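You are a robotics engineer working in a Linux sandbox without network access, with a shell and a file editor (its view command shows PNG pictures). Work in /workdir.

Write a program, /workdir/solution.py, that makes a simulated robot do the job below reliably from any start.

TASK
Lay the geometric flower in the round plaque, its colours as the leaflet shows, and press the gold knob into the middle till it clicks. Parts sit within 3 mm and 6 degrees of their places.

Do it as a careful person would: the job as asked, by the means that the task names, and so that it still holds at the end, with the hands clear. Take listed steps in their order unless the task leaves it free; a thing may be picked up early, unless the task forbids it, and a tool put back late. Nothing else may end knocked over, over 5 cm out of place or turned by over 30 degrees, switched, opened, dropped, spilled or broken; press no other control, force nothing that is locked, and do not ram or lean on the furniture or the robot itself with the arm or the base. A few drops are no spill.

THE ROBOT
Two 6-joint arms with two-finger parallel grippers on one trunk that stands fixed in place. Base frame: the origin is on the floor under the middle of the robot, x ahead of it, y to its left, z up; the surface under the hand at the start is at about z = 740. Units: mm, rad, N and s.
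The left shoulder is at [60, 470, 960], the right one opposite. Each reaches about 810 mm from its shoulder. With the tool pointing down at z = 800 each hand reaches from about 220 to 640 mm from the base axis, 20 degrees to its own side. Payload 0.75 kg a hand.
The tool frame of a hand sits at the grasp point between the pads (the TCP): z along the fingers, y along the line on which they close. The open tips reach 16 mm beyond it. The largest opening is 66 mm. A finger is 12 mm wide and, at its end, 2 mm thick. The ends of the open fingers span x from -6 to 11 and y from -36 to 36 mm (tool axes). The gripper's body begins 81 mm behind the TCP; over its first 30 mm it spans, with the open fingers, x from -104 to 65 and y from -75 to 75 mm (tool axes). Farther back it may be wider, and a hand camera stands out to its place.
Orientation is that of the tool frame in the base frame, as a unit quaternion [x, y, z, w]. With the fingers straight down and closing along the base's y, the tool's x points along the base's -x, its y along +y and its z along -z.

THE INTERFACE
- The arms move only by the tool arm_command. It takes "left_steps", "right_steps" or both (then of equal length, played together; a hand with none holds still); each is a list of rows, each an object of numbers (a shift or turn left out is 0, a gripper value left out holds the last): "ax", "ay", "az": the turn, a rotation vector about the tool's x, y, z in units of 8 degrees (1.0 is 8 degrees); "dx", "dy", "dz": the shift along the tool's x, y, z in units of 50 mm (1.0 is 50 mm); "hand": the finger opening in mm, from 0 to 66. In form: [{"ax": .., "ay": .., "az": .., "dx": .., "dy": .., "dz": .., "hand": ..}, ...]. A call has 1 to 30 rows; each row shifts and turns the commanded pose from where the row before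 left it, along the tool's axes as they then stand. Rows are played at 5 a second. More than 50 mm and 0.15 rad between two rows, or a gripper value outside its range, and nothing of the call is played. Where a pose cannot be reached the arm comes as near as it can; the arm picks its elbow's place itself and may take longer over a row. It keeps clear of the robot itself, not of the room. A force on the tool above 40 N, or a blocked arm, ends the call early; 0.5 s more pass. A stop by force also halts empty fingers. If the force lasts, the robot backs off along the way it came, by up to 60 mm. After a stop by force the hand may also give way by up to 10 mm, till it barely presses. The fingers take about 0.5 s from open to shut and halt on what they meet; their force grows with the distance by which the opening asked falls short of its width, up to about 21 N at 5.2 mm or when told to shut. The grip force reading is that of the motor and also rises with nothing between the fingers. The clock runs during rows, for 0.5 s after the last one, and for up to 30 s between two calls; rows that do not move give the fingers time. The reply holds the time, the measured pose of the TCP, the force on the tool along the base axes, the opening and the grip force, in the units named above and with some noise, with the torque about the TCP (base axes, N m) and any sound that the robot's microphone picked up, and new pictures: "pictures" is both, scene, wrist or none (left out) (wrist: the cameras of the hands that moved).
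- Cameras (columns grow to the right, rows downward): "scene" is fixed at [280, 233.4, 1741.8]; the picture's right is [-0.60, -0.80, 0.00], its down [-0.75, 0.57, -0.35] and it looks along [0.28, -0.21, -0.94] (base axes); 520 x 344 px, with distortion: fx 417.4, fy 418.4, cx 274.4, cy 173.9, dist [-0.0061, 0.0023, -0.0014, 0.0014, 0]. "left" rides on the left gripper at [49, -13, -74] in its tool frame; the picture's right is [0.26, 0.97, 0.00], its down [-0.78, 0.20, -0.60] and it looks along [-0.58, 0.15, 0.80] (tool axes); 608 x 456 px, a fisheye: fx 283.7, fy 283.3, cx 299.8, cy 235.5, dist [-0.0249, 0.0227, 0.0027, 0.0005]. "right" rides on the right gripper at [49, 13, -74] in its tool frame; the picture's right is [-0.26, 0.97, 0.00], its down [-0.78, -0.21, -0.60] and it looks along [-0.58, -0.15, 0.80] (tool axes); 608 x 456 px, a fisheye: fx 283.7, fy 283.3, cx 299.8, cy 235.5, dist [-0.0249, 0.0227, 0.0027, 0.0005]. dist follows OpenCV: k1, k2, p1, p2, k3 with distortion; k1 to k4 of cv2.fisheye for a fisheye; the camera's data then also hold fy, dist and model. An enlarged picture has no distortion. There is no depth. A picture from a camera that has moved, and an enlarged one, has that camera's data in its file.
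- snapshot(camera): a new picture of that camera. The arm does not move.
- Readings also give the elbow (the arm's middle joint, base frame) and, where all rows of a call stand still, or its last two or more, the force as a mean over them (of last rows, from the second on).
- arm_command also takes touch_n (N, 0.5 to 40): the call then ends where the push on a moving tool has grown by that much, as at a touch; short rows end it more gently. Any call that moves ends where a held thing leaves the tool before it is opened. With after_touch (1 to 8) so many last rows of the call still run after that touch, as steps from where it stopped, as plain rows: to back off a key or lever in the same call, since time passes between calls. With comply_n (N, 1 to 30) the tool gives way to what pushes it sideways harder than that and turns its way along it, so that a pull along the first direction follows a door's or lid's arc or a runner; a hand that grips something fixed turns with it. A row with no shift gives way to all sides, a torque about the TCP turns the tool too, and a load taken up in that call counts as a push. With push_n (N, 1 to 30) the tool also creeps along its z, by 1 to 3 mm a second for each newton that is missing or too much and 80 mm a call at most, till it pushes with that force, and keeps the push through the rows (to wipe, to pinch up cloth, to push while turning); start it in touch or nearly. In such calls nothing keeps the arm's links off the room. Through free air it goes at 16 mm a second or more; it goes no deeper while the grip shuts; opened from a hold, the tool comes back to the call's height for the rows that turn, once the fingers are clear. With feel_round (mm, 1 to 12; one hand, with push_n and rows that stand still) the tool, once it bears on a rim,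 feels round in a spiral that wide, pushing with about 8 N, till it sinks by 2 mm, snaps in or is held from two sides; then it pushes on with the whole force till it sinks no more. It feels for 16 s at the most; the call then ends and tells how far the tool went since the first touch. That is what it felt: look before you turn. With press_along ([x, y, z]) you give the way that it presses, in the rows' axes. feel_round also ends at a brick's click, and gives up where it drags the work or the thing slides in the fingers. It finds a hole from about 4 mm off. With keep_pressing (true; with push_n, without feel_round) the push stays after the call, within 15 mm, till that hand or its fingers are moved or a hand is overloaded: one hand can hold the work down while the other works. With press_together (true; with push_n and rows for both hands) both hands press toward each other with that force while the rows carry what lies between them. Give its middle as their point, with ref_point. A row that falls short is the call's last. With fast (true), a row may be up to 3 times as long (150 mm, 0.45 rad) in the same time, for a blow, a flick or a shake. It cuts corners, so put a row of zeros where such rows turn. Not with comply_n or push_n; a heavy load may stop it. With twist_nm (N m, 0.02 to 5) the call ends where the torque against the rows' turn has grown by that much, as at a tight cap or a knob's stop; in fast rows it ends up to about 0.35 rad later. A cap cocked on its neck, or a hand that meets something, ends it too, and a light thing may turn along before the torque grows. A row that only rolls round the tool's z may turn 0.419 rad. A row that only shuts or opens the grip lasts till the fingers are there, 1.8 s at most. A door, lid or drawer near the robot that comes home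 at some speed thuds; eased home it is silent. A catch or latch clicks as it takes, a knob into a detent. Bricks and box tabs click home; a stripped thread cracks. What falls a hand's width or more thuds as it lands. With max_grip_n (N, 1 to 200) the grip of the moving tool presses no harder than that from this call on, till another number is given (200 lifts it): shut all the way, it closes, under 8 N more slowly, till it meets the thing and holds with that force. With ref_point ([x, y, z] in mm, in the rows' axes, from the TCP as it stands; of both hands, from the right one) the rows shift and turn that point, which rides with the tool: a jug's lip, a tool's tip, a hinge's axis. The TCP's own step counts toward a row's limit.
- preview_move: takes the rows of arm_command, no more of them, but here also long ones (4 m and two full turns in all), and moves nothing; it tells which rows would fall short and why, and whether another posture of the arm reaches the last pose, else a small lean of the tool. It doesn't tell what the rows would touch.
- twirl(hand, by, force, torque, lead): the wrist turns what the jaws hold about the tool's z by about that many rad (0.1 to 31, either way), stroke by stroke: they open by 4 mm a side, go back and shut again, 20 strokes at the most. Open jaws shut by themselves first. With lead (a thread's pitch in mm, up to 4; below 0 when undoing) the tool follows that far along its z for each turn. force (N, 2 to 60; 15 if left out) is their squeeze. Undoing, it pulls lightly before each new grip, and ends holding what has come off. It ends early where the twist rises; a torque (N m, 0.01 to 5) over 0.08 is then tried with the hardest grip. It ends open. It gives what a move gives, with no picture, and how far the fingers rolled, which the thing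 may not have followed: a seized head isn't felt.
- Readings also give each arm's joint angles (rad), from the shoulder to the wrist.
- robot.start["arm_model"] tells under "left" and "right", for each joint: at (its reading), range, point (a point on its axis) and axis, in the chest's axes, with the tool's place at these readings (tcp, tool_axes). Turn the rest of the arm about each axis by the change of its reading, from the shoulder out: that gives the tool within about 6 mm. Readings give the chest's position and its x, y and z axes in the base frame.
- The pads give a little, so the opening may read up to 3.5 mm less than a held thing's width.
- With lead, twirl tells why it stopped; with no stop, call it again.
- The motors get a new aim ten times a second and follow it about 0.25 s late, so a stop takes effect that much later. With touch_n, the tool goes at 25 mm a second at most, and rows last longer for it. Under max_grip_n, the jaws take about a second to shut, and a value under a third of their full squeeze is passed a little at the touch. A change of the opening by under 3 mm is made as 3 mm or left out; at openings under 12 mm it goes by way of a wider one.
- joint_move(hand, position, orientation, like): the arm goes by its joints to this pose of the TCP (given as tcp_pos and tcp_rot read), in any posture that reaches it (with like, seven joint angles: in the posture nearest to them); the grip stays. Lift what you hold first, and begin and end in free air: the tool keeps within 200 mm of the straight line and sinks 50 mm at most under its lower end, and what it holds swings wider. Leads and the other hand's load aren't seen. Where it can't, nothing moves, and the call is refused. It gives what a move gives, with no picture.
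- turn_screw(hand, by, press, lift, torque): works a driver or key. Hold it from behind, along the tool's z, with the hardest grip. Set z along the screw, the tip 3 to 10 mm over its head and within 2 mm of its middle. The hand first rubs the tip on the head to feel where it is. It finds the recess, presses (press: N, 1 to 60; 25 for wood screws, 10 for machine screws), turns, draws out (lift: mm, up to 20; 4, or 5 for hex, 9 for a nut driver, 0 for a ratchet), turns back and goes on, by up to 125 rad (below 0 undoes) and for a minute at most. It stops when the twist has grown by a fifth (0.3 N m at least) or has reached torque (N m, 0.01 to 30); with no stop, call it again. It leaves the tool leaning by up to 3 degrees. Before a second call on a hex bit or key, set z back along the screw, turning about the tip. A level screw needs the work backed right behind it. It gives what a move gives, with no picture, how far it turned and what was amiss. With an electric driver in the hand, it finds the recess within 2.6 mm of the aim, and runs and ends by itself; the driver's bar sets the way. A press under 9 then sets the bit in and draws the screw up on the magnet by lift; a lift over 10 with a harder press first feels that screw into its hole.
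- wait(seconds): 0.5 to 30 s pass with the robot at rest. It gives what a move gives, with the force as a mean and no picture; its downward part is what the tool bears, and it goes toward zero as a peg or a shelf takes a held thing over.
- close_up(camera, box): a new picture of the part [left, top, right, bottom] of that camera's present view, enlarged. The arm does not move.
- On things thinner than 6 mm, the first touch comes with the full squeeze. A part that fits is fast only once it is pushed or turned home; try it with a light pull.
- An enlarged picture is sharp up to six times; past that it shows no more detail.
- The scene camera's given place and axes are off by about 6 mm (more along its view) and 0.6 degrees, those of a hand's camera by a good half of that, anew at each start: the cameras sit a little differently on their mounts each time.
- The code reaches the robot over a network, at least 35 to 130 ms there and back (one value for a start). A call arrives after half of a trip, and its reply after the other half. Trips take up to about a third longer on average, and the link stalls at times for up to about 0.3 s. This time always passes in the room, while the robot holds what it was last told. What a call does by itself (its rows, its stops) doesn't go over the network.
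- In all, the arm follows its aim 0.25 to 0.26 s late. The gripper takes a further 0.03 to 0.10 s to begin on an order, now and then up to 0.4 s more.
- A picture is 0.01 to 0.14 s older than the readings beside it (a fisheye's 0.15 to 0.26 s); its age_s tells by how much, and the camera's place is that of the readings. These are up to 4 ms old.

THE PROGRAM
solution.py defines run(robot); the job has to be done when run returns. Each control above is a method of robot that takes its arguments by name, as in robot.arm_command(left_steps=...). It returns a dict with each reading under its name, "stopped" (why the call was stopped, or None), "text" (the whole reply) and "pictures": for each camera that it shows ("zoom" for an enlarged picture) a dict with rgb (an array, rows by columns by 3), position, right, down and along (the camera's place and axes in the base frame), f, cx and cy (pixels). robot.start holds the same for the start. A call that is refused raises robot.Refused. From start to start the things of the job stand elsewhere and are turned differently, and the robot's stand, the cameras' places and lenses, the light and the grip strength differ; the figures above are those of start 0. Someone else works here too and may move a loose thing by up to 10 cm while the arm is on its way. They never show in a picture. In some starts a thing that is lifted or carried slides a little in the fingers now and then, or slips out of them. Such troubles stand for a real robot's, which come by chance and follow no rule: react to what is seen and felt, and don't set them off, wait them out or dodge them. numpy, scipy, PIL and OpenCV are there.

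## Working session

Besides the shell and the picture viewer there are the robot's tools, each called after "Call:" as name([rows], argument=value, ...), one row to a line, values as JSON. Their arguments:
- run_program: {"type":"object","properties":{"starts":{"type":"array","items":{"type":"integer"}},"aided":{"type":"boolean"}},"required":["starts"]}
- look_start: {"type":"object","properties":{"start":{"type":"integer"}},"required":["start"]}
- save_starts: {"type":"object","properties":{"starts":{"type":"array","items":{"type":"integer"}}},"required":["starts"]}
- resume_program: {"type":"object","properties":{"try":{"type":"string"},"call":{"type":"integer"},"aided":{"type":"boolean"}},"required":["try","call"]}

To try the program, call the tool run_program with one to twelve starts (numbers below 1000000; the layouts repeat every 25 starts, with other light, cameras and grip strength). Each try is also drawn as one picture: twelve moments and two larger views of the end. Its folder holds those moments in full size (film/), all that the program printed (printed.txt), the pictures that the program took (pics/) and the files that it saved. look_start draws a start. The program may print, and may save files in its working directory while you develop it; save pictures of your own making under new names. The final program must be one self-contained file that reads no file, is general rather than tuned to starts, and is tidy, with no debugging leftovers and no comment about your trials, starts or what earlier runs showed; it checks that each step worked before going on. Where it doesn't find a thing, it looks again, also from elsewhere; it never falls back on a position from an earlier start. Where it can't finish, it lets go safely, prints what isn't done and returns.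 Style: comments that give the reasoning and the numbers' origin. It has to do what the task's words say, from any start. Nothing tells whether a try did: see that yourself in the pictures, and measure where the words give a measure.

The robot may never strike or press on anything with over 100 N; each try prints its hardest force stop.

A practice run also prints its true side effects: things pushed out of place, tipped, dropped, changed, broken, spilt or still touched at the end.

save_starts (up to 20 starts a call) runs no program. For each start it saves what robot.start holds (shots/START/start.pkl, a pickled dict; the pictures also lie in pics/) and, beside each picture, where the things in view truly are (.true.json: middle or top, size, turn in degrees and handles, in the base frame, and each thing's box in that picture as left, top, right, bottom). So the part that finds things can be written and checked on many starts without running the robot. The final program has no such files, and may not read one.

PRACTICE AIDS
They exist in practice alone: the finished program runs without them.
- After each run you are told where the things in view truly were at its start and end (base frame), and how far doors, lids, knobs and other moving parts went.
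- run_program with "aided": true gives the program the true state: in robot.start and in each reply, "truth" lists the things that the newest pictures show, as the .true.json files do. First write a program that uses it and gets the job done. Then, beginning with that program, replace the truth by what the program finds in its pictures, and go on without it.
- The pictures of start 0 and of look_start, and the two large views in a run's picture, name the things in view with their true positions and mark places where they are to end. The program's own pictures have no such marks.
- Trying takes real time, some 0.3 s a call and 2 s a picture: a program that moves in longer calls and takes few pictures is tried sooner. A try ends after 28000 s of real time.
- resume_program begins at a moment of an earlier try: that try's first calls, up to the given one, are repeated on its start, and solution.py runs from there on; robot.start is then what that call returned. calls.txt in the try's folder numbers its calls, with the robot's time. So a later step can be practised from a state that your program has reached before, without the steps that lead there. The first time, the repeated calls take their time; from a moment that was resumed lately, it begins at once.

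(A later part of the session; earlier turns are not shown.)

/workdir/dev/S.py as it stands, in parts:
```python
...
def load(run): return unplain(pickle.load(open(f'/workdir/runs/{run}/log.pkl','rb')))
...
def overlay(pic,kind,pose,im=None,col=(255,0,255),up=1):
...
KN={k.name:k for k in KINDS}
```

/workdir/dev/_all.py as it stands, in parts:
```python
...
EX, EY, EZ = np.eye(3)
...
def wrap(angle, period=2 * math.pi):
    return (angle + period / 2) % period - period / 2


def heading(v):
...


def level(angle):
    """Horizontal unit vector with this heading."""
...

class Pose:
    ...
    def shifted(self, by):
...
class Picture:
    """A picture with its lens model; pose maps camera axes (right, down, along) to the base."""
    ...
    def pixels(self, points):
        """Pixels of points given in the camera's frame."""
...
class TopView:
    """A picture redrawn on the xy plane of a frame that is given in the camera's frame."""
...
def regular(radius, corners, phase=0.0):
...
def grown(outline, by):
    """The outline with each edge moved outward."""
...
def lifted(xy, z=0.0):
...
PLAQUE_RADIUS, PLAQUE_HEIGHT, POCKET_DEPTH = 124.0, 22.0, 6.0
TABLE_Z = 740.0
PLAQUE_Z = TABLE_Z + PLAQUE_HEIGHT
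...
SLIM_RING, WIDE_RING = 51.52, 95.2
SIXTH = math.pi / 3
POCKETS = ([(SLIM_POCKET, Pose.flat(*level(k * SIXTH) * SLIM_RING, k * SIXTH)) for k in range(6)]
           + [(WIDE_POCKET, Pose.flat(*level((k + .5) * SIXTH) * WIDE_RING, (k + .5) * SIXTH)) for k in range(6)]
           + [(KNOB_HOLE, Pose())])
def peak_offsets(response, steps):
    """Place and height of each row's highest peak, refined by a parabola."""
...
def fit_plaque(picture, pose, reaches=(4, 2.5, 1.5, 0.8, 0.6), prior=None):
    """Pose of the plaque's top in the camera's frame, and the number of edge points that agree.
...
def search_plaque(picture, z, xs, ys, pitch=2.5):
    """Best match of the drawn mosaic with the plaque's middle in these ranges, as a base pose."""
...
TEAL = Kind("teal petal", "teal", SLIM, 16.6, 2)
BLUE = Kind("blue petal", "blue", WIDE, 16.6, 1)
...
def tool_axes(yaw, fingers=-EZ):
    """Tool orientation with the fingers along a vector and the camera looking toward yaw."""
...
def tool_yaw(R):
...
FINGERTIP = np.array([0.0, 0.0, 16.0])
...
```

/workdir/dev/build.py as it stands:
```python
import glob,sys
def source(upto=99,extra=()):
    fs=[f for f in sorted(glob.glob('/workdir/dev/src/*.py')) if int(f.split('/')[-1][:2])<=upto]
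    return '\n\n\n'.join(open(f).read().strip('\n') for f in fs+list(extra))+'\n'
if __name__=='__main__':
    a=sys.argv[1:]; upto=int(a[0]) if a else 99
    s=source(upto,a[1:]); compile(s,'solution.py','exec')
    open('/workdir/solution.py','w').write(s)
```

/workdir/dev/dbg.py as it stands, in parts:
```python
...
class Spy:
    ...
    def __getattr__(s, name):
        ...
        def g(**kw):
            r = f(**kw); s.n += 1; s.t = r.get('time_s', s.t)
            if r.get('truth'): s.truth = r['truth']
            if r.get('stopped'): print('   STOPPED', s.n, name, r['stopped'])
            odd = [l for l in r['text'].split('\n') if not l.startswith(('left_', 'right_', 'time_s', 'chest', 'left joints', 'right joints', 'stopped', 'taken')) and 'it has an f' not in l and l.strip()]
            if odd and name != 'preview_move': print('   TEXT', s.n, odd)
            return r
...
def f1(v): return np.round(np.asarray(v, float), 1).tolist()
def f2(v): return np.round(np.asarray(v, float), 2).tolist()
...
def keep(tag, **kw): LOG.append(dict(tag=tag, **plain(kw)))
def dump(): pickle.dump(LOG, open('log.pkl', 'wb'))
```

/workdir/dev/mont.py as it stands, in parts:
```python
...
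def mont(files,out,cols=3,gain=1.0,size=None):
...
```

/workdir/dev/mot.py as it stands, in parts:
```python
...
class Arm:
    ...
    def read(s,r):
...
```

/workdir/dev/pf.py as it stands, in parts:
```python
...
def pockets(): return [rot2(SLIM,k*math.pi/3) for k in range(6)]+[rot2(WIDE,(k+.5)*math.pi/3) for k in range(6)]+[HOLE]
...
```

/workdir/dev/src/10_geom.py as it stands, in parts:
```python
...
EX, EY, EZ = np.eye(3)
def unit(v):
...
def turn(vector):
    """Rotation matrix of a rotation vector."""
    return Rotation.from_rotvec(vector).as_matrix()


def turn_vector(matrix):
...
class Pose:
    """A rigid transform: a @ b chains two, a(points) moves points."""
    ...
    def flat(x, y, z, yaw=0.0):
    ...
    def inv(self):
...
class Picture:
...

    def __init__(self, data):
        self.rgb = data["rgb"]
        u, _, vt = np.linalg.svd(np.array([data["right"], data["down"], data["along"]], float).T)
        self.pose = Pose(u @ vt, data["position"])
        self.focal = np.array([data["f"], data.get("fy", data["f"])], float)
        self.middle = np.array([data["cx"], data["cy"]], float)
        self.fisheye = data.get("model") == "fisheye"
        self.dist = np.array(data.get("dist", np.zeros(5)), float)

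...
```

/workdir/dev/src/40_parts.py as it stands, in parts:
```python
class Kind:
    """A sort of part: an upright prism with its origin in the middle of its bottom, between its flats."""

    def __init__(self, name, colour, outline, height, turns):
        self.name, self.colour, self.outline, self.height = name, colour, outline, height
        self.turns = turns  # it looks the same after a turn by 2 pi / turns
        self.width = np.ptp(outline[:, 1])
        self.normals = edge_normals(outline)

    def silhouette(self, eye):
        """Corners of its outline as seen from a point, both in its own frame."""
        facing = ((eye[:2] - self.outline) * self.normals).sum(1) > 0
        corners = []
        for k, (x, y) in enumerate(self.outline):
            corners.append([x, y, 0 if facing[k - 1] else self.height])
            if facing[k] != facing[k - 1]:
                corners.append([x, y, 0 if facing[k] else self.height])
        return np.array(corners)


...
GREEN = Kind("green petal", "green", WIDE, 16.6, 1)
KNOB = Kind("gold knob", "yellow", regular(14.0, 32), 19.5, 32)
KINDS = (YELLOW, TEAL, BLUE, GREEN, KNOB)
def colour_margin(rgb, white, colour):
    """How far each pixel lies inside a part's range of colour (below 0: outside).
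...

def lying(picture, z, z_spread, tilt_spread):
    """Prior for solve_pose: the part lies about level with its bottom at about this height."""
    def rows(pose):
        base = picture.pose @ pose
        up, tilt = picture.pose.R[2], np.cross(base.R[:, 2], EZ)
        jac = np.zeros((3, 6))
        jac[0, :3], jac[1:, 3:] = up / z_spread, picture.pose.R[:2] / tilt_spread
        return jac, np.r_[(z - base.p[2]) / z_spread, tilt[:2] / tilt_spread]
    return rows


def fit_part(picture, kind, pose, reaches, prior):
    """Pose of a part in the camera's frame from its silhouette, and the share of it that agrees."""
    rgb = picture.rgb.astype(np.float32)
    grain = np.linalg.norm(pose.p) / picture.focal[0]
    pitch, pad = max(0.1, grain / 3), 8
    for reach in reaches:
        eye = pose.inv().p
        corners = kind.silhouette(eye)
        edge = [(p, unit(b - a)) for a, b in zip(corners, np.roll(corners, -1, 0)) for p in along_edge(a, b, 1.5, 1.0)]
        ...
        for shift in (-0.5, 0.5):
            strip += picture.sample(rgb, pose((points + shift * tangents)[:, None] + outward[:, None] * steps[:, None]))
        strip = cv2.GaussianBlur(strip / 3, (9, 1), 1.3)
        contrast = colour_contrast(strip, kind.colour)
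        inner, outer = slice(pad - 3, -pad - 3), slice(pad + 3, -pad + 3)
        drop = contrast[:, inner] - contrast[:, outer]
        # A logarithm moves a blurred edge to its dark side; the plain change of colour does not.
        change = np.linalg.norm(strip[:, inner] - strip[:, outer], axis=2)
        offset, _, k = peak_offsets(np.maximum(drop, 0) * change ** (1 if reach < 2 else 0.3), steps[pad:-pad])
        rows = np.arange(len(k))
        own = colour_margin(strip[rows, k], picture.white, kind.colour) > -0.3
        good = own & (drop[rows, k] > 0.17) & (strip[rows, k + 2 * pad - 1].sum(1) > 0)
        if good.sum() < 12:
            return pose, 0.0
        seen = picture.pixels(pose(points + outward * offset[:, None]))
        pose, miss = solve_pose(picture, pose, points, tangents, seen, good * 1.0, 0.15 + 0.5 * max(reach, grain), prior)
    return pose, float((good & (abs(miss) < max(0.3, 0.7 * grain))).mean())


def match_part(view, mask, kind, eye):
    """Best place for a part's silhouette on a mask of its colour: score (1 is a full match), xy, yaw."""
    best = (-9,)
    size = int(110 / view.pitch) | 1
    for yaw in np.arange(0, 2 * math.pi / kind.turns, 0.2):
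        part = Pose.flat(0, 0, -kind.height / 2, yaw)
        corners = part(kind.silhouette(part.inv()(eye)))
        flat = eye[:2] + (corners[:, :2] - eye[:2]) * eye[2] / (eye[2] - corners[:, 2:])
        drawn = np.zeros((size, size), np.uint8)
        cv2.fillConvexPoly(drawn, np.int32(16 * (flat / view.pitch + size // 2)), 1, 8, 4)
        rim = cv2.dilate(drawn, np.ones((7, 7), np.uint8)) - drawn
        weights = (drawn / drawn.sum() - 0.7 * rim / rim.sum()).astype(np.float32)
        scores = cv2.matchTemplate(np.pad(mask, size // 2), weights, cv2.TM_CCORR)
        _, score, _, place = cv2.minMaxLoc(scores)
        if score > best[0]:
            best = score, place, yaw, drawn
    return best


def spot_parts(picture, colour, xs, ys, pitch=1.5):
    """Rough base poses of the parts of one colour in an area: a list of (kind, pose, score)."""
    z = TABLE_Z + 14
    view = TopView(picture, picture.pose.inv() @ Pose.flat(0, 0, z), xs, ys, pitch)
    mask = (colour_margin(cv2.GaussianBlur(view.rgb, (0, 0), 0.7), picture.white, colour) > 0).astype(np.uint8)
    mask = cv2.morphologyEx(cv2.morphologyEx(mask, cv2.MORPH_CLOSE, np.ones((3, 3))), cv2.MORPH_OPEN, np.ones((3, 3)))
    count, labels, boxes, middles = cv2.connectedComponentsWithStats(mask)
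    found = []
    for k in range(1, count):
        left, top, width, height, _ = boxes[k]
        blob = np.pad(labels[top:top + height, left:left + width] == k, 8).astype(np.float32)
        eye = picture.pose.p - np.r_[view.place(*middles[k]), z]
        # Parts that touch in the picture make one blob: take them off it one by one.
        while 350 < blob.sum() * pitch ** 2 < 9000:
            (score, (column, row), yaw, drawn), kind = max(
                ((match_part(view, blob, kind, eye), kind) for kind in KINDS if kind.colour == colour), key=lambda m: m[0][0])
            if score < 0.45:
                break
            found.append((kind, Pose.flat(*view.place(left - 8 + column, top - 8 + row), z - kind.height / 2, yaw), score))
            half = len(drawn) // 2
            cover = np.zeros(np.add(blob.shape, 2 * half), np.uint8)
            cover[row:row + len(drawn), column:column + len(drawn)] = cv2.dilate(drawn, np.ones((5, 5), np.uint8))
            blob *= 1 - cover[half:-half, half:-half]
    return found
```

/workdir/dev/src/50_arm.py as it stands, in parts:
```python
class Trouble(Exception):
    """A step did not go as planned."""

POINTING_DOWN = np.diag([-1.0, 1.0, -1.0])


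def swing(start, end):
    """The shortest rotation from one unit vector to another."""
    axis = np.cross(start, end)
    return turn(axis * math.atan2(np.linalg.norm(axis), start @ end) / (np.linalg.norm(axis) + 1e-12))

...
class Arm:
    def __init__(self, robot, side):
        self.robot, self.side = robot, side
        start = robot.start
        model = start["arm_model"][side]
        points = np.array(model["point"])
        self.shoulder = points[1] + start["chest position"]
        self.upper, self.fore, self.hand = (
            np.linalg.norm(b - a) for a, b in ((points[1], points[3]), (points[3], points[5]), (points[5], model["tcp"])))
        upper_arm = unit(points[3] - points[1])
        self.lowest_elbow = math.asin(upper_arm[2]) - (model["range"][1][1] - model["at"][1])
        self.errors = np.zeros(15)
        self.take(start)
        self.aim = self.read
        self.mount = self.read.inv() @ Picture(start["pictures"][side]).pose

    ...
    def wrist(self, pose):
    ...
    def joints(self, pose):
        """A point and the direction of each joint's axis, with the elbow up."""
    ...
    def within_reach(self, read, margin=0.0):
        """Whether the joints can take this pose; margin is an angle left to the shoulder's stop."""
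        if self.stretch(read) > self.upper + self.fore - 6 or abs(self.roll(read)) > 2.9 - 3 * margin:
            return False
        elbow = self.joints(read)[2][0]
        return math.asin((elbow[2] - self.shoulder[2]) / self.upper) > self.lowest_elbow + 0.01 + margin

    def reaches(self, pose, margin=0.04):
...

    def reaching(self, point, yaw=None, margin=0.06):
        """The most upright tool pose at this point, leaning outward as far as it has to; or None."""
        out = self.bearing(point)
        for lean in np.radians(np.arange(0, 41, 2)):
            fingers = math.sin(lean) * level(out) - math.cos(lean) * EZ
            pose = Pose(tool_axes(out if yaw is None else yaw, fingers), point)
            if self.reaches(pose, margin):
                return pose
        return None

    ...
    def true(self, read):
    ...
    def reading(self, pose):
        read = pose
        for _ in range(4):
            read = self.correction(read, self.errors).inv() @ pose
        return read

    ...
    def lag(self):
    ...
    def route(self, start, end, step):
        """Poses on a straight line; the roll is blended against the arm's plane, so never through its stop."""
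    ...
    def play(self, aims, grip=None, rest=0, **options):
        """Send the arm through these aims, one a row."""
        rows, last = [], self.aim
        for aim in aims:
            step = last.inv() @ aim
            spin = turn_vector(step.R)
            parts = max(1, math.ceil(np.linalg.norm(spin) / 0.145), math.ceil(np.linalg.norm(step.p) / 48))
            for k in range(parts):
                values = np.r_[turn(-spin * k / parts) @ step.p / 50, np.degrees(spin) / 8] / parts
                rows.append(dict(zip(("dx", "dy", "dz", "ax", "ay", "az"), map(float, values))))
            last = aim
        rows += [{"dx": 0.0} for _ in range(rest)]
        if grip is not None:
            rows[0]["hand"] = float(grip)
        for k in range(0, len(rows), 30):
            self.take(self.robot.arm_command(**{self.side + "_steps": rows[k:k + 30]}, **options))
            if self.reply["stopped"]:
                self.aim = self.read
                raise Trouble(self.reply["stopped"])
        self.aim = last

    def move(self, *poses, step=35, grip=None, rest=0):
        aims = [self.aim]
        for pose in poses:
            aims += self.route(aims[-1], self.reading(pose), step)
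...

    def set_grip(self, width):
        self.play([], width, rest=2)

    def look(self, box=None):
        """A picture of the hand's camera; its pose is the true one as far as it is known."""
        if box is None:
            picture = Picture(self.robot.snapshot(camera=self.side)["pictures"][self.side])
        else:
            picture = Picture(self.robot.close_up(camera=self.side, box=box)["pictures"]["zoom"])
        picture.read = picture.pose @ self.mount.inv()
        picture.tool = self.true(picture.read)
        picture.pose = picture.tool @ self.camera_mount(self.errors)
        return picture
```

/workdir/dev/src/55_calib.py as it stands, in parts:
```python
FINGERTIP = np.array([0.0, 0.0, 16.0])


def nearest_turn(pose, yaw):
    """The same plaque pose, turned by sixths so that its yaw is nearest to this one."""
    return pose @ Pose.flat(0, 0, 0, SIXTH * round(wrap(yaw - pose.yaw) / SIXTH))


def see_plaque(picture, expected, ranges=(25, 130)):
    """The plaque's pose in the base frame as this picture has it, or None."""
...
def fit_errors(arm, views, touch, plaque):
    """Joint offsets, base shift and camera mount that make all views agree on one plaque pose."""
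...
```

View /workdir/dev/m.png

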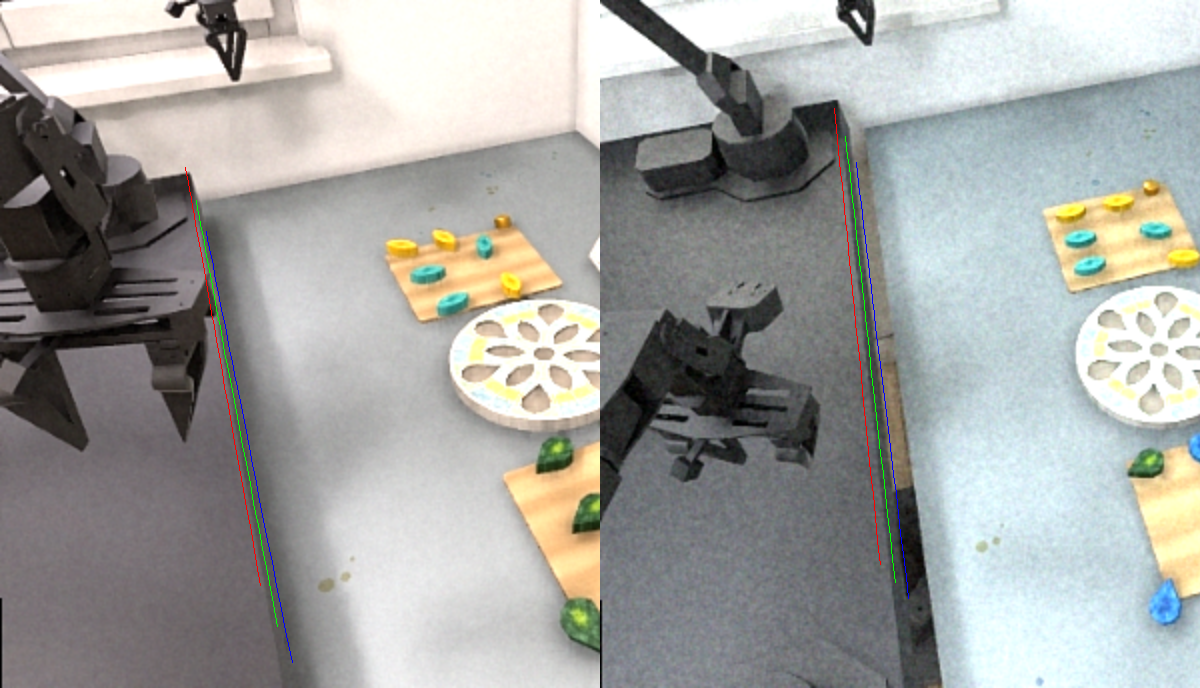

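```bash
cd /workdir/dev; grep -h -o "TEXT.*" ../runs/00[5-9]*/printed.txt | cut -c1-330 | sed 's/[0-9.]\+/N/g' | sort | uniq -c | sort -rn | head -8; grep -h -i "out of reach" ../runs/00*/printed.txt | head -2 | cut -c1-400
python3 - <<'E'
s=open('/workdir/dev/src/10_geom.py').read()
s=s.replace('''    """Rotation matrix of a rotation vector."""
    return Rotation.from_rotvec(vector).as_matrix()''','''    """Rotation matrix of a rotation vector."""
    return cv2.Rodrigues(np.array(vector, float))[0]''')
s=s.replace('''    def __init__(self, data):
        self.rgb = data["rgb"]''','''    def __init__(self, data, white=None):
        self.rgb, self.white = data["rgb"], white''')
open('/workdir/dev/src/10_geom.py','w').write(s)

s=open('/workdir/dev/src/40_parts.py').read()
s=s.replace('''    def __init__(self, name, colour, outline, height, turns):
        self.name, self.colour, self.outline, self.height = name, colour, outline, height
''','''    def __init__(self, name, colour, outline, height, turns):
        self.name, self.colour, self.outline, self.height = name, colour, outline, height
        self.top = lifted(grown(outline, -BEVEL), height)
''')
s=s.replace('''        for k, (x, y) in enumerate(self.outline):
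            corners.append([x, y, 0 if facing[k - 1] else self.height])
            if facing[k] != facing[k - 1]:
                corners.append([x, y, 0 if facing[k] else self.height])
''','''        for k, (bottom, top) in enumerate(zip(lifted(self.outline), self.top)):
            corners.append(bottom if facing[k - 1] else top)
            if facing[k] != facing[k - 1]:
                corners.append(bottom if facing[k] else top)
''')
s=s.replace("class Kind:","BEVEL = 0.25\n\n\nclass Kind:")
s=s.replace("regular(14.0, 32), 19.5, 32","regular(14.0, 32, math.pi / 32), 16.6, 32")
i=s.index("def lying("); j=s.index("def fit_part")
s=s[:i]+'''def near(expected, frame, spreads):
    """Prior for solve_pose: a pose is near the expected one, within these spreads of shift and turn
    along the axes of a frame. Edge points count as good to 0.3 mm, as their errors go together."""
    jac = 0.3 / np.array(spreads, float)[:, None] * np.kron(np.eye(2), frame.T)

    def rows(pose):
        return jac, jac @ np.r_[expected.p - pose.p, turn_vector(expected.R @ pose.R.T)]
    return rows


'''+s[j:]
s=s.replace('''        offset, _, k = peak_offsets(np.maximum(drop, 0) * change ** (1 if reach < 2 else 0.3), steps[pad:-pad])
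        rows = np.arange(len(k))
        own = colour_margin(strip[rows, k], picture.white, kind.colour) > -0.3
        good = own & (drop[rows, k] > 0.17) & (strip[rows, k + 2 * pad - 1].sum(1) > 0)
''','''        if kind is KNOB and reach < 3:
            # Its sides mirror their surroundings, so the colour fades a millimetre short of the edge.
            drop = np.maximum(drop, 0.2)
        offset, _, k = peak_offsets(np.maximum(drop, 0) * change ** (1 if reach < 3 else 0.3), steps[pad:-pad])
        rows = np.arange(len(k))
        own = colour_margin(strip[rows, k], picture.white, kind.colour) > (-0.55 if kind is KNOB else -0.3)
        good = own & (drop[rows, k] > 0.17) & (change[rows, k] > 3) & (strip[rows, k + 2 * pad - 1].sum(1) > 0)
''')
s=s.replace("def spot_parts(picture, colour, xs, ys, pitch=1.5):","def spot_parts(picture, colour, xs, ys, pitch=1.2):")
s=s.replace("        cv2.fillConvexPoly(drawn, np.int32(16 * (flat / view.pitch + size // 2)), 1, 8, 4)\n","        flat -= 0.7 * view.pitch * unit(flat)  # a polygon is drawn with its edge's pixels\n        cv2.fillConvexPoly(drawn, np.int32(16 * (flat / view.pitch + size // 2)), 1, 8, 4)\n")
s+='''

FREE = 1e3


def measure_part(picture, kind, rough):
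    """A loose part's base pose from a rough one, and the share of its silhouette that agrees.

    It is first held level, which keeps the fit on its track, and then let tilt as over a board's edge.
    """
    to_camera = picture.pose.inv()
    pose = to_camera @ rough
    spin = 0.1 if kind is KNOB else FREE
    pose, _ = fit_part(picture, kind, pose, (7, 5, 3), near(pose, to_camera.R, (FREE, FREE, 0.4, 0.01, 0.01, spin)))
    prior = near(Pose(to_camera.R @ turn(EZ * (picture.pose @ pose).yaw), pose.p), to_camera.R, (FREE, FREE, 6, 0.2, 0.2, spin))
    pose, share = fit_part(picture, kind, pose, (3, 2.5, 1.5, 1, 0.7), prior)
    return picture.pose @ pose, share


def measure_held(picture, kind, expected):
    """A held part's pose in the tool's frame, and the share of its silhouette that agrees.

    The pads centre it and keep it upright between them; it can still slide and pitch.
    """
    tool = picture.pose.inv() @ picture.tool
    pose = tool @ expected
    spin = 0.1 if kind is KNOB else 0.05
    pose, _ = fit_part(picture, kind, pose, (6, 4, 3), near(pose, tool.R, (FREE, 0.3, 1, 0.002, 0.005, 0.005)))
    pose, share = fit_part(picture, kind, pose, (3, 2.5, 1.5, 1, 0.7, 0.5), near(tool @ expected, tool.R, (FREE, 1.5, 6, 0.008, 0.05, spin)))
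    return tool.inv() @ pose, share
'''
open('/workdir/dev/src/40_parts.py','w').write(s)
E
cat > t.py <<'E'
from S import *
W={'009_start4':([138,136,127],[108,107,98]),'009_start13':([137,133,130],[139,137,128])}
ims=[]
for run in W:
    L=load(run)
    for e in L:
        if e['tag'] not in ('held','over','at'): continue
        kind=KN[e['name']]; o=''
        for z in (e['zoom'],e['pic']):
            z.white=np.array(W[run][kind.turns==1],np.float32)
            if e['tag']=='at':
                c=e['truth']['centre']; f=spot_parts(e['pic'] if e['pic'].__dict__.update(white=z.white) is None else 0,kind.colour,(c[0]-90,c[0]+90),(c[1]-90,c[1]+90))
                k,pose,score=min(f,key=lambda s:np.linalg.norm(s[1].p[:2]-c[:2])); B,a=measure_part(z,kind,pose); G=B.inv()@z.tool; q=z.pose.inv()@B
                flip=0 if abs(tool_yaw(G.R))<1.6 else math.pi
                if kind is KNOB: G=Pose.flat(0,0,0,-tool_yaw(G.R))@G; flip=0
                o+=f' | z {B.p[2]:.1f}'
            else:
                (H,a),flip=max(((measure_held(z,kind,Pose(tool_axes(flip),[0,0,25]).inv()),flip) for flip in (0,math.pi)[:max(1,3-kind.turns)]),key=lambda m:m[0][1]); G=H.inv(); q=z.pose.inv()@z.tool@H
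            o+=f' | {a:.2f} {G(FINGERTIP).round(1)} {np.degrees(turn_vector(G.R@tool_axes(flip).T)).round(1)}'
            if kind is KNOB and not z.fisheye: ims.append(overlay(z,kind,q)[60:460,130:530])
        print(run[9:],e['tag'],e['name'][:4],o)
mont(ims,'m.png',3,1.6)
E
python3 t.py
```

```text
     56 TEXT N ['taken']
      4 TEXT N ['left hand out of reach, approached as far as the arm can: row N (row N: joint N at its end (N is at the shoulder); short by N mm and N rad)']
      2 TEXT N ['right hand out of reach, approached as far as the arm can: row N (row N: the arm is stretched; short by N mm and N rad)']
      1 TEXT N ['stops so far: N, the hardest at N N']
   TEXT 16 ['left hand out of reach, approached as far as the arm can: row 4 (row 4: joint 2 at its end (1 is at the shoulder); short by 13.0 mm and 0.07 rad)']
   TEXT 19 ['left hand out of reach, approached as far as the arm can: row 3 (row 3: joint 2 at its end (1 is at the shoulder); short by 21.0 mm and 0.0 rad)']
4 at yell  | z 743.9 | 0.81 [-4.2 -2.1 10.1] [-0.3  1.2  0.6] | z 743.2 | 0.85 [-4.1 -2.1 10.9] [-0.6  2.   0.8]
4 held yell  | 0.95 [-4.3 -0.6  9.6] [-0.4  1.   0. ] | 0.83 [-4.4 -0.5 10.1] [0.  1.1 0.2]
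4 over yell  | 0.84 [-4.3 -0.6  9.5] [-0.4  0.7 -0. ] | 0.72 [-4.5 -0.5 10.3] [-0.2  1.3 -0.1]
4 at teal  | z 744.2 | 0.90 [ 3.7  2.3 10.3] [ 0.9 -0.5  0.8] | z 743.5 | 0.88 [ 4.   2.2 11. ] [ 0.7 -0.5  0.8]
4 held teal  | 0.68 [-3.9 -0.7 10.1] [-0.3  0.9  0.4] | 0.71 [-4.  -0.5 10. ] [-0.   1.1  0.6]
4 over teal  | 0.84 [-3.8 -0.6  9.8] [-0.5  1.1  0.7] | 0.71 [-3.9 -0.6 10.4] [-0.1  1.3  0.8]
4 at gold  | z 745.0 | 0.83 [ 4.2 -0.8 15.5] [ -2.2 -30.8   0. ] | z 744.2 | 0.73 [ 3.4 -0.6 16.3] [ -1.9 -30.3   0. ]
4 held gold  | 0.50 [ 6.4 -0.8 16.1] [-0.1 -0.5  0.7] | 0.42 [ 7.5 -0.5 14.8] [-0.3 -1.1  1.5]
4 over gold  | 0.54 [ 8.  -0.6 14. ] [-0.2  0.6  0.1] | 0.54 [ 9.6 -0.6 11.6] [-0.2  0.9 -0.9]
4 at blue  | z 744.0 | 0.91 [-3.9 -2.5  5.6] [0.1 3.4 0.2] | z 743.4 | 0.93 [-4.1 -2.4  6.1] [-1.1  3.   0.2]
4 held blue  | 0.88 [-4.  -0.3  5.7] [-0.4  2.1 -0. ] | 0.78 [-4.1 -0.1  6.5] [-0.3  2.6 -0.2]
4 over blue  | 0.86 [-4.  -0.3  5.6] [-0.3  2.3  0. ] | 0.76 [-3.8 -0.1  5.6] [-0.1  1.4  0.2]
4 at gree  | z 743.8 | 0.84 [0.4 1.5 9. ] [0.6 2.2 0.3] | z 743.1 | 0.82 [0.1 1.7 9.6] [-0.8  1.3  0.3]
4 held gree  | 0.75 [ 0.5 -0.5  9. ] [ 0.3  2.4 -0.7] | 0.90 [ 0.3 -0.2  9.9] [-0.1  2.7 -0.7]
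4 over gree  | 0.76 [ 0.6 -0.5  8.9] [ 0.4  2.  -0.7] | 0.82 [ 0.4 -0.2  9.6] [-0.1  2.4 -0.5]
13 at yell  | z 738.2 | 1.00 [-4.3 -1.1  9.6] [-1.1  0.3  0.5] | z 737.9 | 0.98 [-4.3 -1.   9.9] [-0.6  0.2  0.7]
13 held yell  | 0.91 [-4.2 -0.7  9.3] [-0.2  0.3  0.5] | 0.83 [-4.2 -0.5  9.6] [-0.2 -0.1  0.5]
13 over yell  | 0.88 [-4.1 -0.7  9.3] [-0.3  0.4  0.6] | 0.82 [-4.  -0.5  9. ] [-0.  -0.4  0.8]
13 at teal  | z 744.7 | 0.98 [3.7 0.5 9.2] [ 0.8 -0.5  0.7] | z 744.3 | 1.00 [3.8 0.3 9.6] [ 0.7 -0.1  0.7]
13 held teal  | 0.72 [-4.1 -0.7  7.9] [-0.   0.9  1.3] | 0.78 [-4.3 -0.5  8.5] [0.5 0.8 1.5]
13 over teal  | 0.79 [-4.1 -0.7  8. ] [-0.2  0.4  0.9] | 0.79 [-4.1 -0.5  7.9] [ 0.1 -0.5  1.2]
13 at gold  | z 742.6 | 0.94 [ 0.8 -0.4 10.4] [ -0.4 -24.4   0. ] | z 740.2 | 0.71 [ 0.9 -0.8 12.9] [  1.3 -22.7  -0. ]
13 held gold  | 0.46 [-1.1 -0.7  9.6] [-0.3 -4.6  4.5] | 0.46 [ 0.4 -0.5  8.4] [-0.4 -2.9  4.6]
13 over gold  | 0.40 [-0.7 -0.6  9.3] [-0.3 -4.3  4.4] | 0.56 [ 0.1 -0.6 10.1] [-0.3 -1.5  2.9]
13 at blue  | z 744.7 | 0.99 [-3.7  2.6  7.6] [ 1.8  3.5 -0.3] | z 744.3 | 0.99 [-3.6  2.8  8.1] [ 1.9  3.9 -0.3]
13 held blue  | 0.85 [-4.  -0.5  7.6] [ 0.1  1.5 -0.4] | 0.86 [-3.9 -0.2  7.9] [ 0.5  1.3 -0.1]
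13 over blue  | 0.84 [-3.9 -0.5  7.6] [ 0.2  1.3 -0.3] | 0.81 [-3.8 -0.2  7.9] [ 0.2  0.8 -0.2]
13 at gree  | z 744.6 | 0.97 [ 0.5  0.3 10.2] [-0.8  0.1  0.5] | z 743.8 | 0.95 [ 0.7  0.1 11. ] [-1.2  0.7  0.7]
13 held gree  | 0.77 [0.9 0.7 9.8] [-0.3 -0.2  0.6] | 0.73 [ 1.   0.4 10.8] [-0.2 -0.9  0.3]
13 over gree  | 0.96 [0.8 0.7 9.5] [-0.3 -0.   0.6] | 0.79 [ 1.   0.3 10.3] [0.1 0.1 0.3]
```

```bash
cd /workdir/dev; python3 - <<'E'
s=open('src/50_arm.py').read()
s=s.replace('''        self.errors = np.zeros(15)
''','''        self.errors = np.zeros(15)
        self.calibrated, self.white = False, None
''')
s=s.replace('''        elbow = self.joints(read)[2][0]
        return math.asin(''','''        body = read(GRIPPER_BODY)
        if ((body[:, 0] < STAND_FRONT) & (body[:, 2] < STAND_TOP)).any():
            return False
        elbow = self.joints(read)[2][0]
        return math.asin(''')
s=s.replace('''POINTING_DOWN = np.diag([-1.0, 1.0, -1.0])
''','''POINTING_DOWN = np.diag([-1.0, 1.0, -1.0])
FINGERTIP = np.array([0.0, 0.0, 16.0])
# Outer points of the hand in the tool's frame: the fingers' rails, the camera, the box opposite, the wrist.
GRIPPER_BODY = np.array([(x, y * side, z) for side in (-1, 1) for x, y, z in
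                         ((25, 75, -81), (-25, 75, -81), (65, 25, -74), (-104, 30, -100), (40, 40, -160), (-40, 40, -160))])
STAND_FRONT, STAND_TOP = 172.0, 875.0
''')
s=s.replace("for _ in range(4):\n            read = self.correction","for _ in range(3):\n            read = self.correction")
s=s.replace('''                raise Trouble(self.reply["stopped"])
        self.aim = last
''','''                raise Trouble(self.reply["stopped"])
            if "out of reach" in self.reply["text"]:
                self.aim = self.read
                raise Trouble(f"the {self.side} hand fell short of its way")
        self.aim = last
''')
s=s.replace('''    def set_grip(self, width):''','''    def aim_for(self, pose):
        """The aim that brings the tool to this pose if it goes on trailing as it does now."""
        read = self.reading(pose)
        return Pose(self.aim.R @ self.read.R.T @ read.R, read.p - self.lag)

    def steer(self, pose, step=10, grip=None):
        self.play(self.route(self.aim, self.aim_for(pose), step), grip, rest=3)

    def come_down(self, pose, start=24):
        """Steer to a pose, but by way of a point above it, so that every joint ends on the same side of its friction."""
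        aim = self.aim_for(pose)
        out = self.bearing(aim.p)
        side = level(out + math.pi / 2)
        first = Pose(turn(EZ * 0.02 + level(out) * 0.015) @ aim.R, aim.p + EZ * start - 6 * level(out) - 3 * side)
        self.play(self.route(self.aim, first, 30) + [first, aim.shifted(EZ * 12), aim.shifted(EZ * 5), aim], rest=3)

    def set_grip(self, width):''')
s=s.replace('''Picture(self.robot.snapshot(camera=self.side)["pictures"][self.side])''','''Picture(self.robot.snapshot(camera=self.side)["pictures"][self.side], self.white)''')
s=s.replace('''Picture(self.robot.close_up(camera=self.side, box=box)["pictures"]["zoom"])''','''Picture(self.robot.close_up(camera=self.side, box=box)["pictures"]["zoom"], self.white)''')
open('src/50_arm.py','w').write(s)
s=open('src/55_calib.py').read()
s=s.replace("FINGERTIP = np.array([0.0, 0.0, 16.0])\n\n\n","")
s+='''

def grout_white(picture, plaque):
    """What white looks like to this camera: the lightest pixels of the mosaic are its grout."""
    rgb = TopView(picture, picture.pose.inv() @ plaque, (-85, 85), (-85, 85), 0.7).rgb.reshape(-1, 3)
    return rgb[rgb.min(1) >= np.percentile(rgb.min(1), 94)].mean(0)


def flattened(plaque):
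    return Pose.flat(*plaque.p[:2], PLAQUE_Z, plaque.yaw)


def calibrate(arm, plaque):
    """Find where the hand and its camera truly are, from six views of the plaque and one touch on it."""
    arm.errors = np.zeros(15)
    bearing = arm.bearing(plaque.p)
    out, side = level(bearing), level(bearing + math.pi / 2)
    middle = plaque.p - out * max(0, (plaque.p - arm.shoulder) @ out - 545)
    views = []

    def view(expected):
        picture = arm.look()
        seen = see_plaque(picture, expected, (30,))
        if seen is None:
            raise Trouble("the plaque is not where it was seen")
        views.append((picture.read, picture.pose.inv() @ seen))
        return picture, seen

    for ahead, aside, height, roll, lean in ((-40, 0, 130, 0, 0), (0, 60, 90, -2, 0), (20, 0, 80, 0, 0.25),
                                             (0, -60, 90, 2, 0), (-70, 0, 70, 0.6, -0.1), (0, 0, 70, -0.6, 0)):
        point = middle + ahead * out + aside * side + height * EZ
        point[0] = max(point[0], 300)
        arm.move(arm.reaching(point, bearing + roll, 0.03, lean), grip=66, rest=3)
        picture, seen = view(plaque)
        if len(views) == 1:
            arm.white = grout_white(picture, seen)
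    # The olive ring has flat tiles 30 mm wide between the pockets. The aim lies 16 mm under them:
    # enough for sure touch with a hand that is known to about 10 mm, and about 10 N.
    spots = [p for p in (seen(89 * level(k * SIXTH)) for k in range(6)) if p[0] > 300]
    top = arm.reaching(min(spots, key=lambda p: np.linalg.norm(p - arm.shoulder)) + EZ * 16, margin=0.1)
    arm.move(top.shifted(EZ * 35), grip=0)
    arm.move(top.shifted(-EZ * 16), step=6, rest=3)
    touch, pressed = arm.read, arm.lag[2]
    view(plaque)
    arm.move(top.shifted(EZ * 70))
    errors, misses = fit_errors(arm, views, touch, plaque)
    if pressed < 9 or abs(misses).max() > 8:
        raise Trouble("the views of the plaque do not agree")
    arm.errors, arm.calibrated = errors, True
    return misses
'''
open('src/55_calib.py','w').write(s)
s=open('src/50_arm.py').read()
s=s.replace('''    def reaching(self, point, yaw=None, margin=0.06):
        """The most upright tool pose at this point, leaning outward as far as it has to; or None."""
        out = self.bearing(point)
        for lean in np.radians(np.arange(0, 41, 2)):
''','''    def reaching(self, point, yaw=None, margin=0.06, least=0.0):
        """A tool pose at this point that leans outward no more than it has to."""
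        out = self.bearing(point)
        for lean in np.arange(least, 0.8, 0.035):
''').replace('''                return pose
        return None

    def correction''','''                return pose
        raise Trouble(f"a place is beyond the {self.side} arm's reach")

    def correction''')
open('src/50_arm.py','w').write(s)
E
cat > src/60_scene.py <<'E'
class SceneCamera:
    """The fixed camera. Its given pose is put right once, by the plaque lying level on the table."""

    def __init__(self, robot):
        self.robot, self.fix, self.white = robot, Pose(), None
        self.whole = Picture(robot.start["pictures"]["scene"])

    def look(self, points=None):
        """The whole view, or the part around these points enlarged."""
        if points is None:
            data = self.robot.snapshot(camera="scene")["pictures"]["scene"]
        else:
            uv = self.whole.pixels((self.fix @ self.whole.pose).inv()(points))
            size = np.array(self.whole.rgb.shape[1::-1])
            low = np.clip(uv.min(0), 0, size - 40)
            box = np.r_[low, np.clip(uv.max(0), low + 40, size)]
            data = self.robot.close_up(camera="scene", box=[int(v) for v in box])["pictures"]["zoom"]
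        picture = Picture(data, self.white)
        picture.pose = self.fix @ picture.pose
        return picture

    def area(self, xs, ys):
        return self.look(np.array([(x, y, TABLE_Z + 14) for x in xs for y in ys]))

    def plaque(self):
        rough = search_plaque(self.look(), PLAQUE_Z, np.array([250, 700]), np.array([-280, 320]))
        picture = self.area(*(rough.p[k] + np.array([-135, 135]) for k in (0, 1)))
        pose, agree = fit_plaque(picture, picture.pose.inv() @ rough, (6, 5, 4, 4, 2.5, 1.5, 0.8, 0.6))
        seen = picture.pose @ pose
        if agree < 200 or seen.tilt > 0.1 or abs(seen.p[2] - PLAQUE_Z) > 45:
            return None
        eye = picture.pose.p
        along = (seen.p - eye) * (PLAQUE_Z - seen.p[2]) / (seen.p[2] - eye[2])
        if self.white is None:
            self.white = grout_white(picture, seen)
            self.fix = flattened(seen.shifted(along)) @ seen.inv()
        return flattened(seen.shifted(along))

    def parts(self):
        """All parts in view, as (kind, rough pose), from three enlarged strips of the table."""
        found = []
        for middle in (-370, 0, 370):
            xs, ys = (215, 730), (middle - 230, middle + 230)
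            picture = self.area(xs, ys)
            for colour in ("yellow", "teal", "blue", "green"):
                found += spot_parts(picture, colour, xs, ys)
        parts = []
        for kind, pose, _ in sorted(found, key=lambda f: -f[2]):
            if all(np.linalg.norm(pose.p[:2] - other.p[:2]) > 24 for _, other in parts):
                parts.append((kind, pose))
        return parts

    def wood(self, plaque):
        """Points of the boards."""
        picture = self.look()
        view = TopView(picture, picture.pose.inv() @ Pose.flat(0, 0, TABLE_Z + 6), (230, 730), (-480, 560), 5.0)
        r, g, b = np.moveaxis(np.log(view.rgb / self.white + 0.04), -1, 0)
        mask = (r - g > 0.06) & (b - g < -0.12) & (np.linalg.norm(view.xy - plaque.p[:2], axis=2) > PLAQUE_RADIUS + 8)
        return view.xy[cv2.morphologyEx(mask.astype(np.uint8), cv2.MORPH_OPEN, np.ones((4, 4))) > 0]


def parking_poses(arm, eye):
    """Folded poses of an arm, first those that hide least of the work from the eye."""
    work = np.array([[530, 330], [530, 110], [530, -110], [530, -330], [370, 0]])

    def hidden(pose):
        elbow = arm.joints(pose)[2][0]
        points = np.array([pose.p, pose([-104, 0, -95]), arm.wrist(pose), (elbow + arm.wrist(pose)) / 2, elbow])
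        shadow = eye + (points - eye) * (eye[2] - TABLE_Z) / np.maximum(eye[2] - points[:, 2:], 1)
        return np.maximum(0, 300 - np.linalg.norm(shadow[:, None, :2] - work, axis=2)).sum()

    bearings = -np.sign(arm.shoulder[1]) * np.radians([0, 25, 50, 70])
    return sorted((Pose(tool_axes(b), arm.shoulder + 220 * level(b) + EZ * 80) for b in bearings), key=hidden)
E
cat > src/70_job.py <<'E'
TIP_HEIGHT = 8.0
CARRY_Z = PLAQUE_Z + 36
TILT = 0.09
CLOSE_VIEW = [170, 70, 430, 330]


def grasp_pose(flip, pitch):
    """The tool in a part's frame: pads on its flats, leaning along its length."""
    R = turn(EY * pitch) @ tool_axes(flip)
    return Pose(R, EZ * (TIP_HEIGHT + 3 * abs(math.sin(pitch))) - R @ FINGERTIP)


def raised(pose, z):
    """A tool pose moved straight up or down so that its fingertips are at this height."""
    return pose.shifted(EZ * (z - pose(FINGERTIP)[2]))


def segment_distances(points, a, b):
    s = np.clip((points - a) @ (b - a) / ((b - a) @ (b - a) + 1e-9), 0, 1)
    return np.linalg.norm(points - a - s[:, None] * (b - a), axis=1)


class Job:
    def __init__(self, robot):
        self.robot = robot
        self.left, self.right = Arm(robot, "left"), Arm(robot, "right")
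        self.scene = SceneCamera(robot)
        self.parked = set()
        self.plaque = None
        self.loose, self.seated = [], {}

    # Moving about

    def lift(self, arm):
        pose = arm.true(arm.aim)
        if pose(FINGERTIP)[2] < CARRY_Z + TIP_HEIGHT:
            arm.move(raised(pose, CARRY_Z + TIP_HEIGHT + 4), step=15)

    def park(self, arm, choice=0):
        if arm in self.parked and not choice:
            return
        self.lift(arm)
        home = parking_poses(arm, self.scene.whole.pose.p)[choice]
        # Never lower than the start on the way: beside the table there may be furniture.
        arm.play(arm.route(arm.aim, home.shifted(EZ * max(0, arm.aim.p[2] - home.p[2])), 45) + [home], rest=2)
        self.parked.add(arm)

    def use(self, arm):
        """Clear the way for this arm."""
        self.park(self.right if arm is self.left else self.left)
        if arm in self.parked:
            self.parked.remove(arm)
            arm.move(Pose(tool_axes(arm.bearing([380, 0.6 * arm.shoulder[1]])), (380, 0.6 * arm.shoulder[1], 930)), step=45)
        return arm

    def travel(self, arm, pose, grip=None):
        """Over everything on the table to a point above this pose."""
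        self.lift(arm)
        arm.move(raised(pose, max(pose(FINGERTIP)[2], CARRY_Z + TIP_HEIGHT)), step=40, grip=grip)

    # Looking

    def survey(self):
        for arm in (self.left, self.right):
            self.park(arm)
        plaque = self.scene.plaque()
        if plaque is None:
            raise Trouble("the plaque is not in sight")
        self.plaque = nearest_turn(plaque, self.plaque.yaw) if self.plaque else plaque
        self.loose = self.scene.parts()
        self.wood = self.scene.wood(plaque)

    def obstacles(self, but=None):
        outlines = [pose(lifted(kind.outline))[:, :2] for kind, pose in self.loose if pose is not but]
        return np.vstack([self.wood] + outlines)

    # The plaque

    def working_place(self):
        """Where the plaque should lie for the arms to reach all pockets, with a free way there."""
        obstacles = self.obstacles()

        def cost(goal):
            gap = segment_distances(obstacles, self.plaque.p[:2], goal).min(initial=999) - PLAQUE_RADIUS
            far = max(np.linalg.norm(goal - self.left.shoulder[:2]) + SLIM_RING + 20,
                      np.linalg.norm(goal - self.right.shoulder[:2]) + WIDE_RING)
            return far + 2 * max(0, 14 - gap)

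        return min((np.array([x, y], float) for x in range(362, 400, 6) for y in range(-60, 70, 5)), key=cost)

    def handle(self, goal):
        """An arm, an empty pocket and the point in it by which the plaque can be drawn toward a goal."""
        way = unit(np.r_[goal - self.plaque.p[:2], 0])
        options = []
        for index, (outline, place) in enumerate(POCKETS):
            pocket = self.plaque @ place
            ahead = pocket.R[:, 0] @ way if index < 12 else 0.9
            if index in self.seated or ahead < 0.8:
                continue
            point = pocket([outline[0, 0] - 12, 0, 0]) if index < 12 else pocket.p
            end = np.r_[goal, PLAQUE_Z] + way * (np.linalg.norm(point - self.plaque.p) + 12)
            for arm in (self.left, self.right):
                far = max(np.linalg.norm((p - arm.shoulder)[:2]) for p in (point, end))
                options.append((300 * (1 - ahead) + max(far, 580) + 2 * max(0, 250 - end[0]) - 15 * arm.calibrated, arm, index, point))
        if not options:
            raise Trouble("the plaque has no free pocket to be drawn by")
        return min(options, key=lambda o: o[0])[1:]

    def draw_plaque(self, goal):
        arm, index, point = self.handle(goal)
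        self.use(arm)
        if not arm.calibrated:
            calibrate(arm, self.plaque)
        spot = self.plaque.inv()(point)
        way = unit(np.r_[goal - self.plaque.p[:2], 0])
        # The hand looks along the pull, one way or the other, so that the tips meet the wall with their edges.
        yaw = arm.bearing(point) + wrap(heading(way) - arm.bearing(point), math.pi)

        def over(tips, height):
            pose = arm.reaching(tips + EZ * 12, yaw, 0.07)
            return pose.shifted(tips + EZ * height - pose(FINGERTIP))

        self.travel(arm, over(point, 12), grip=0)
        arm.move(over(point, 12), step=15, rest=3)
        seen = see_plaque(arm.look(), self.plaque, (0, 25))
        if seen is None or np.linalg.norm(seen.p - self.plaque.p) > 25:
            raise Trouble("the plaque has been moved")
        point = seen(spot)
        arm.come_down(over(point, 4))
        arm.steer(over(point, -POCKET_DEPTH - 1), step=5)
        if arm.pose(FINGERTIP)[2] > point[2] - 3:
            raise Trouble("the fingers missed the pocket")
        end = np.r_[goal, point[2]] + way * (np.linalg.norm(spot) + 7)
        self.slide(arm, point, end, lambda tips: over(tips, -POCKET_DEPTH))

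    def slide(self, arm, start, end, pose_at):
        """Move the fingertips along a line against a load, and take the load off before lifting them.

        The arm is soft: under the plaque's friction it trails by up to 40 mm, and not straight behind.
        So each stroke aims at a point on the line, with the last stroke's trailing added.
        """
        way, length, level_aim = unit(end - start), np.linalg.norm(end - start), arm.aim.p[2]
        for _ in range(int(length / 15) + 8):
            done = (arm.pose(FINGERTIP) - start) @ way
            print('   slide', f1(arm.pose(FINGERTIP)), f1(arm.lag), f1(arm.force))
            if done > length - 4 or np.linalg.norm(arm.lag) > 90:
                break
            aim = arm.aim_for(pose_at(start + way * min(length, done + 25)))
            arm.play(arm.route(arm.aim, aim, 10), rest=2)
        arm.play(arm.route(arm.aim, arm.read.shifted(-3 * way), 15), rest=2)
        self.lift(arm)

    # Parts

    def find(self, arm, kind, rough, reach=60):
        """The part's pose as the hand's camera sees it now, or None."""
        picture = arm.look()
        xs, ys = (rough.p[k] + np.array([-reach - 40, reach + 40]) for k in (0, 1))
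        spotted = [pose for _, pose, _ in spot_parts(picture, kind.colour, xs, ys) if np.linalg.norm((pose.p - rough.p)[:2]) < reach]
        for start in [rough] + sorted(spotted, key=lambda pose: np.linalg.norm(pose.p - rough.p)):
            pose, share = measure_part(picture, kind, start)
            if share > (0.6 if kind is KNOB else 0.72):
                return pose
        return None

    def pick(self, arm, kind, pose, grasp):
        opening = min(66, kind.width + 16)
        self.travel(arm, pose @ grasp, opening)
        arm.move((pose @ grasp).shifted(EZ * 20), step=12, rest=3)
        seen = self.find(arm, kind, pose, 15)
        if seen is None:
            raise Trouble(f"a {kind.name} is not where it was")
        seen = seen @ Pose.flat(0, 0, 0, wrap(pose.yaw - seen.yaw) - wrap(pose.yaw - seen.yaw, 2 * math.pi / kind.turns))
        target = (seen if seen.tilt > 0.07 else Pose.flat(*seen.p, seen.yaw)) @ grasp
        arm.come_down(target.shifted(EZ * 12))
        arm.steer(target, step=6)
        print('   pick err', f1(arm.pose.p - target.p))
        expected = arm.pose.inv() @ target @ grasp.inv()
        arm.set_grip(0)
        if arm.width < kind.width - 5:
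            raise Trouble(f"the fingers closed beside a {kind.name}")
        self.lift(arm)
        return Pose(grasp.R.T, expected.p * [1, 0, 1])
E
cat > x3.py <<'E'
def sight(job, arm, kind, held, tag=None):
    pic = arm.look(); plaque = see_plaque(pic, job.plaque, (0, 25))
    z = arm.look(CLOSE_VIEW); h, share = measure_held(z, kind, held)
    if tag: keep(tag, pic=pic, zoom=z, held=h, plaque=plaque, name=kind.name)
    return plaque, h, share
def rel(pocket, part):
    r = pocket.inv() @ part
    return str(f2(r.p)) + str(f1(np.degrees(turn_vector(r.R))))
def trial(job, arm, kind, held, index, mode, off):
    place = POCKETS[index][1]; opts = []
    for flip in (0, math.pi)[:kind.turns]:
        pk = job.plaque @ place @ Pose.flat(0, 0, 0, flip)
        nose = -1 if kind.turns == 1 or pk.R[:, 0] @ (arm.shoulder - pk.p) < 0 else 1
        tilt = 0 if mode == 'flat' else TILT
        hover = Pose(turn(EY * tilt * nose), [-2.5 * nose * (tilt > 0) + off[0], off[1], 4.5 if tilt else 2.5])
        if arm.reaches(pk @ held.inv(), 0.05) and arm.reaches(pk @ hover @ held.inv(), 0.05): opts.append((abs(arm.roll(pk @ held.inv())), flip, nose, hover))
    if not opts: return held
    _, flip, nose, hover = min(opts, key=lambda o: o[0]); place = place @ Pose.flat(0, 0, 0, flip)
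    t0 = job.robot.t
    job.travel(arm, job.plaque @ place @ hover @ held.inv())
    arm.move((job.plaque @ place @ hover @ held.inv()).shifted(EZ * 4), step=15, rest=3)
    o = ''
    for k in range(4):
        plaque, held, share = sight(job, arm, kind, held)
        job.plaque = flattened(plaque); pk = plaque @ place
        e = (pk @ hover).inv() @ arm.pose @ held; er = np.degrees(turn_vector(e.R))
        o += f' {f1(e.p)}{f1(er)}'
        if np.linalg.norm(e.p[:2]) < 0.6 and abs(e.p[2]) < 1.2 and abs(er[2]) < 0.5: break
        if k < 3: arm.come_down(pk @ hover @ held.inv())
    print(kind.name[:4], index, mode, off, 'servo', o)
    now = pk.inv() @ arm.pose @ held
    aimf = lambda P: arm.aim_for(pk @ P @ held.inv())
    if mode == 'flat':
        ways = [Pose(p=[off[0], off[1], z]) for z in (0, -2, -5, -8, -10)]
        arm.play([aimf(P) for P in ways], rest=3)
    else:
        R = hover.R; x, y = hover.p[:2]
        ways = [Pose(R, [x, y, 2]), Pose(R, [x, y, -1]), Pose(R, [x, y, -1]), Pose(R, [x + 2.5 * nose, y, -1]), Pose(R, [x + 5 * nose, y, -1]), Pose(R, [x + 5 * nose, y, -1])]
        last = [Pose(turn(EY * TILT * nose * s), [x + (5 if s > 0 else 2.5) * nose, y, z]) for s, z in ((.7, -3), (.4, -5), (.1, -7), (0, -9), (0, -10))]
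        A, B = [aimf(P) for P in ways], [aimf(P) for P in last]
        arm.play(A, rest=2); print('      mid', rel(pk, arm.pose @ held), f1(arm.force))
        arm.play(B, rest=3)
    before = rel(pk, arm.pose @ held); F = arm.force
    plaque, h2, share = sight(job, arm, kind, held, 'in')
    r = (plaque @ place).inv() @ arm.pose @ h2
    print('   ->', 'OK ' if r.p[2] < -4.5 else 'BAD', before, 'seen', rel(plaque @ place, arm.pose @ h2), round(share, 2), 'F', f1(F), 'moved', f1(plaque.p - (pk @ place.inv()).p), 't', round(job.robot.t - t0))
    job.lift(arm)
    return h2
def run(robot):
    robot = Spy(robot); job = Job(robot); rng = np.random.default_rng(1)
    try:
        job.survey(); goal = job.working_place(); print('plaque', f1(job.plaque.p), 'goal', goal, len(job.loose))
        job.draw_plaque(goal); job.survey(); print('plaque', f1(job.plaque.p), math.degrees(job.plaque.yaw), robot.t)
        for arm, kind, idx in ((job.left, TEAL, range(6)), (job.right, BLUE, range(6, 12))):
            job.use(arm)
            if not arm.calibrated: calibrate(arm, job.plaque)
            pose = min((p for k, p in job.loose if k is kind), key=lambda p: np.linalg.norm(p.p - arm.shoulder))
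            job.travel(arm, arm.reaching(pose.p + EZ * 65), 66); arm.play([], rest=3)
            pose = job.find(arm, kind, pose)
            flip = 0 if abs(wrap(pose.yaw - arm.bearing(pose.p))) < 1.6 else math.pi
            held = job.pick(arm, kind, pose, grasp_pose(flip, -0.2))
            for index in idx:
                for mode in ('flat', 'tilt'):
                    a = rng.uniform(0, 6.3)
                    for off in ((0, 0), f1(1.0 * level(a)[:2])):
                        held = trial(job, arm, kind, held, index, mode, off)
            arm.move(raised(pose @ grasp_pose(flip, -0.2), 810), pose @ grasp_pose(flip, -0.2).shifted(-EZ * 4)); arm.set_grip(55)
    finally: dump()
E
sed -i "s/if odd and name != 'preview_move'/if odd and name != 'preview_move'/" dbg.py; python3 build.py 70 dbg.py x3.py
```

```text
(no output)
```

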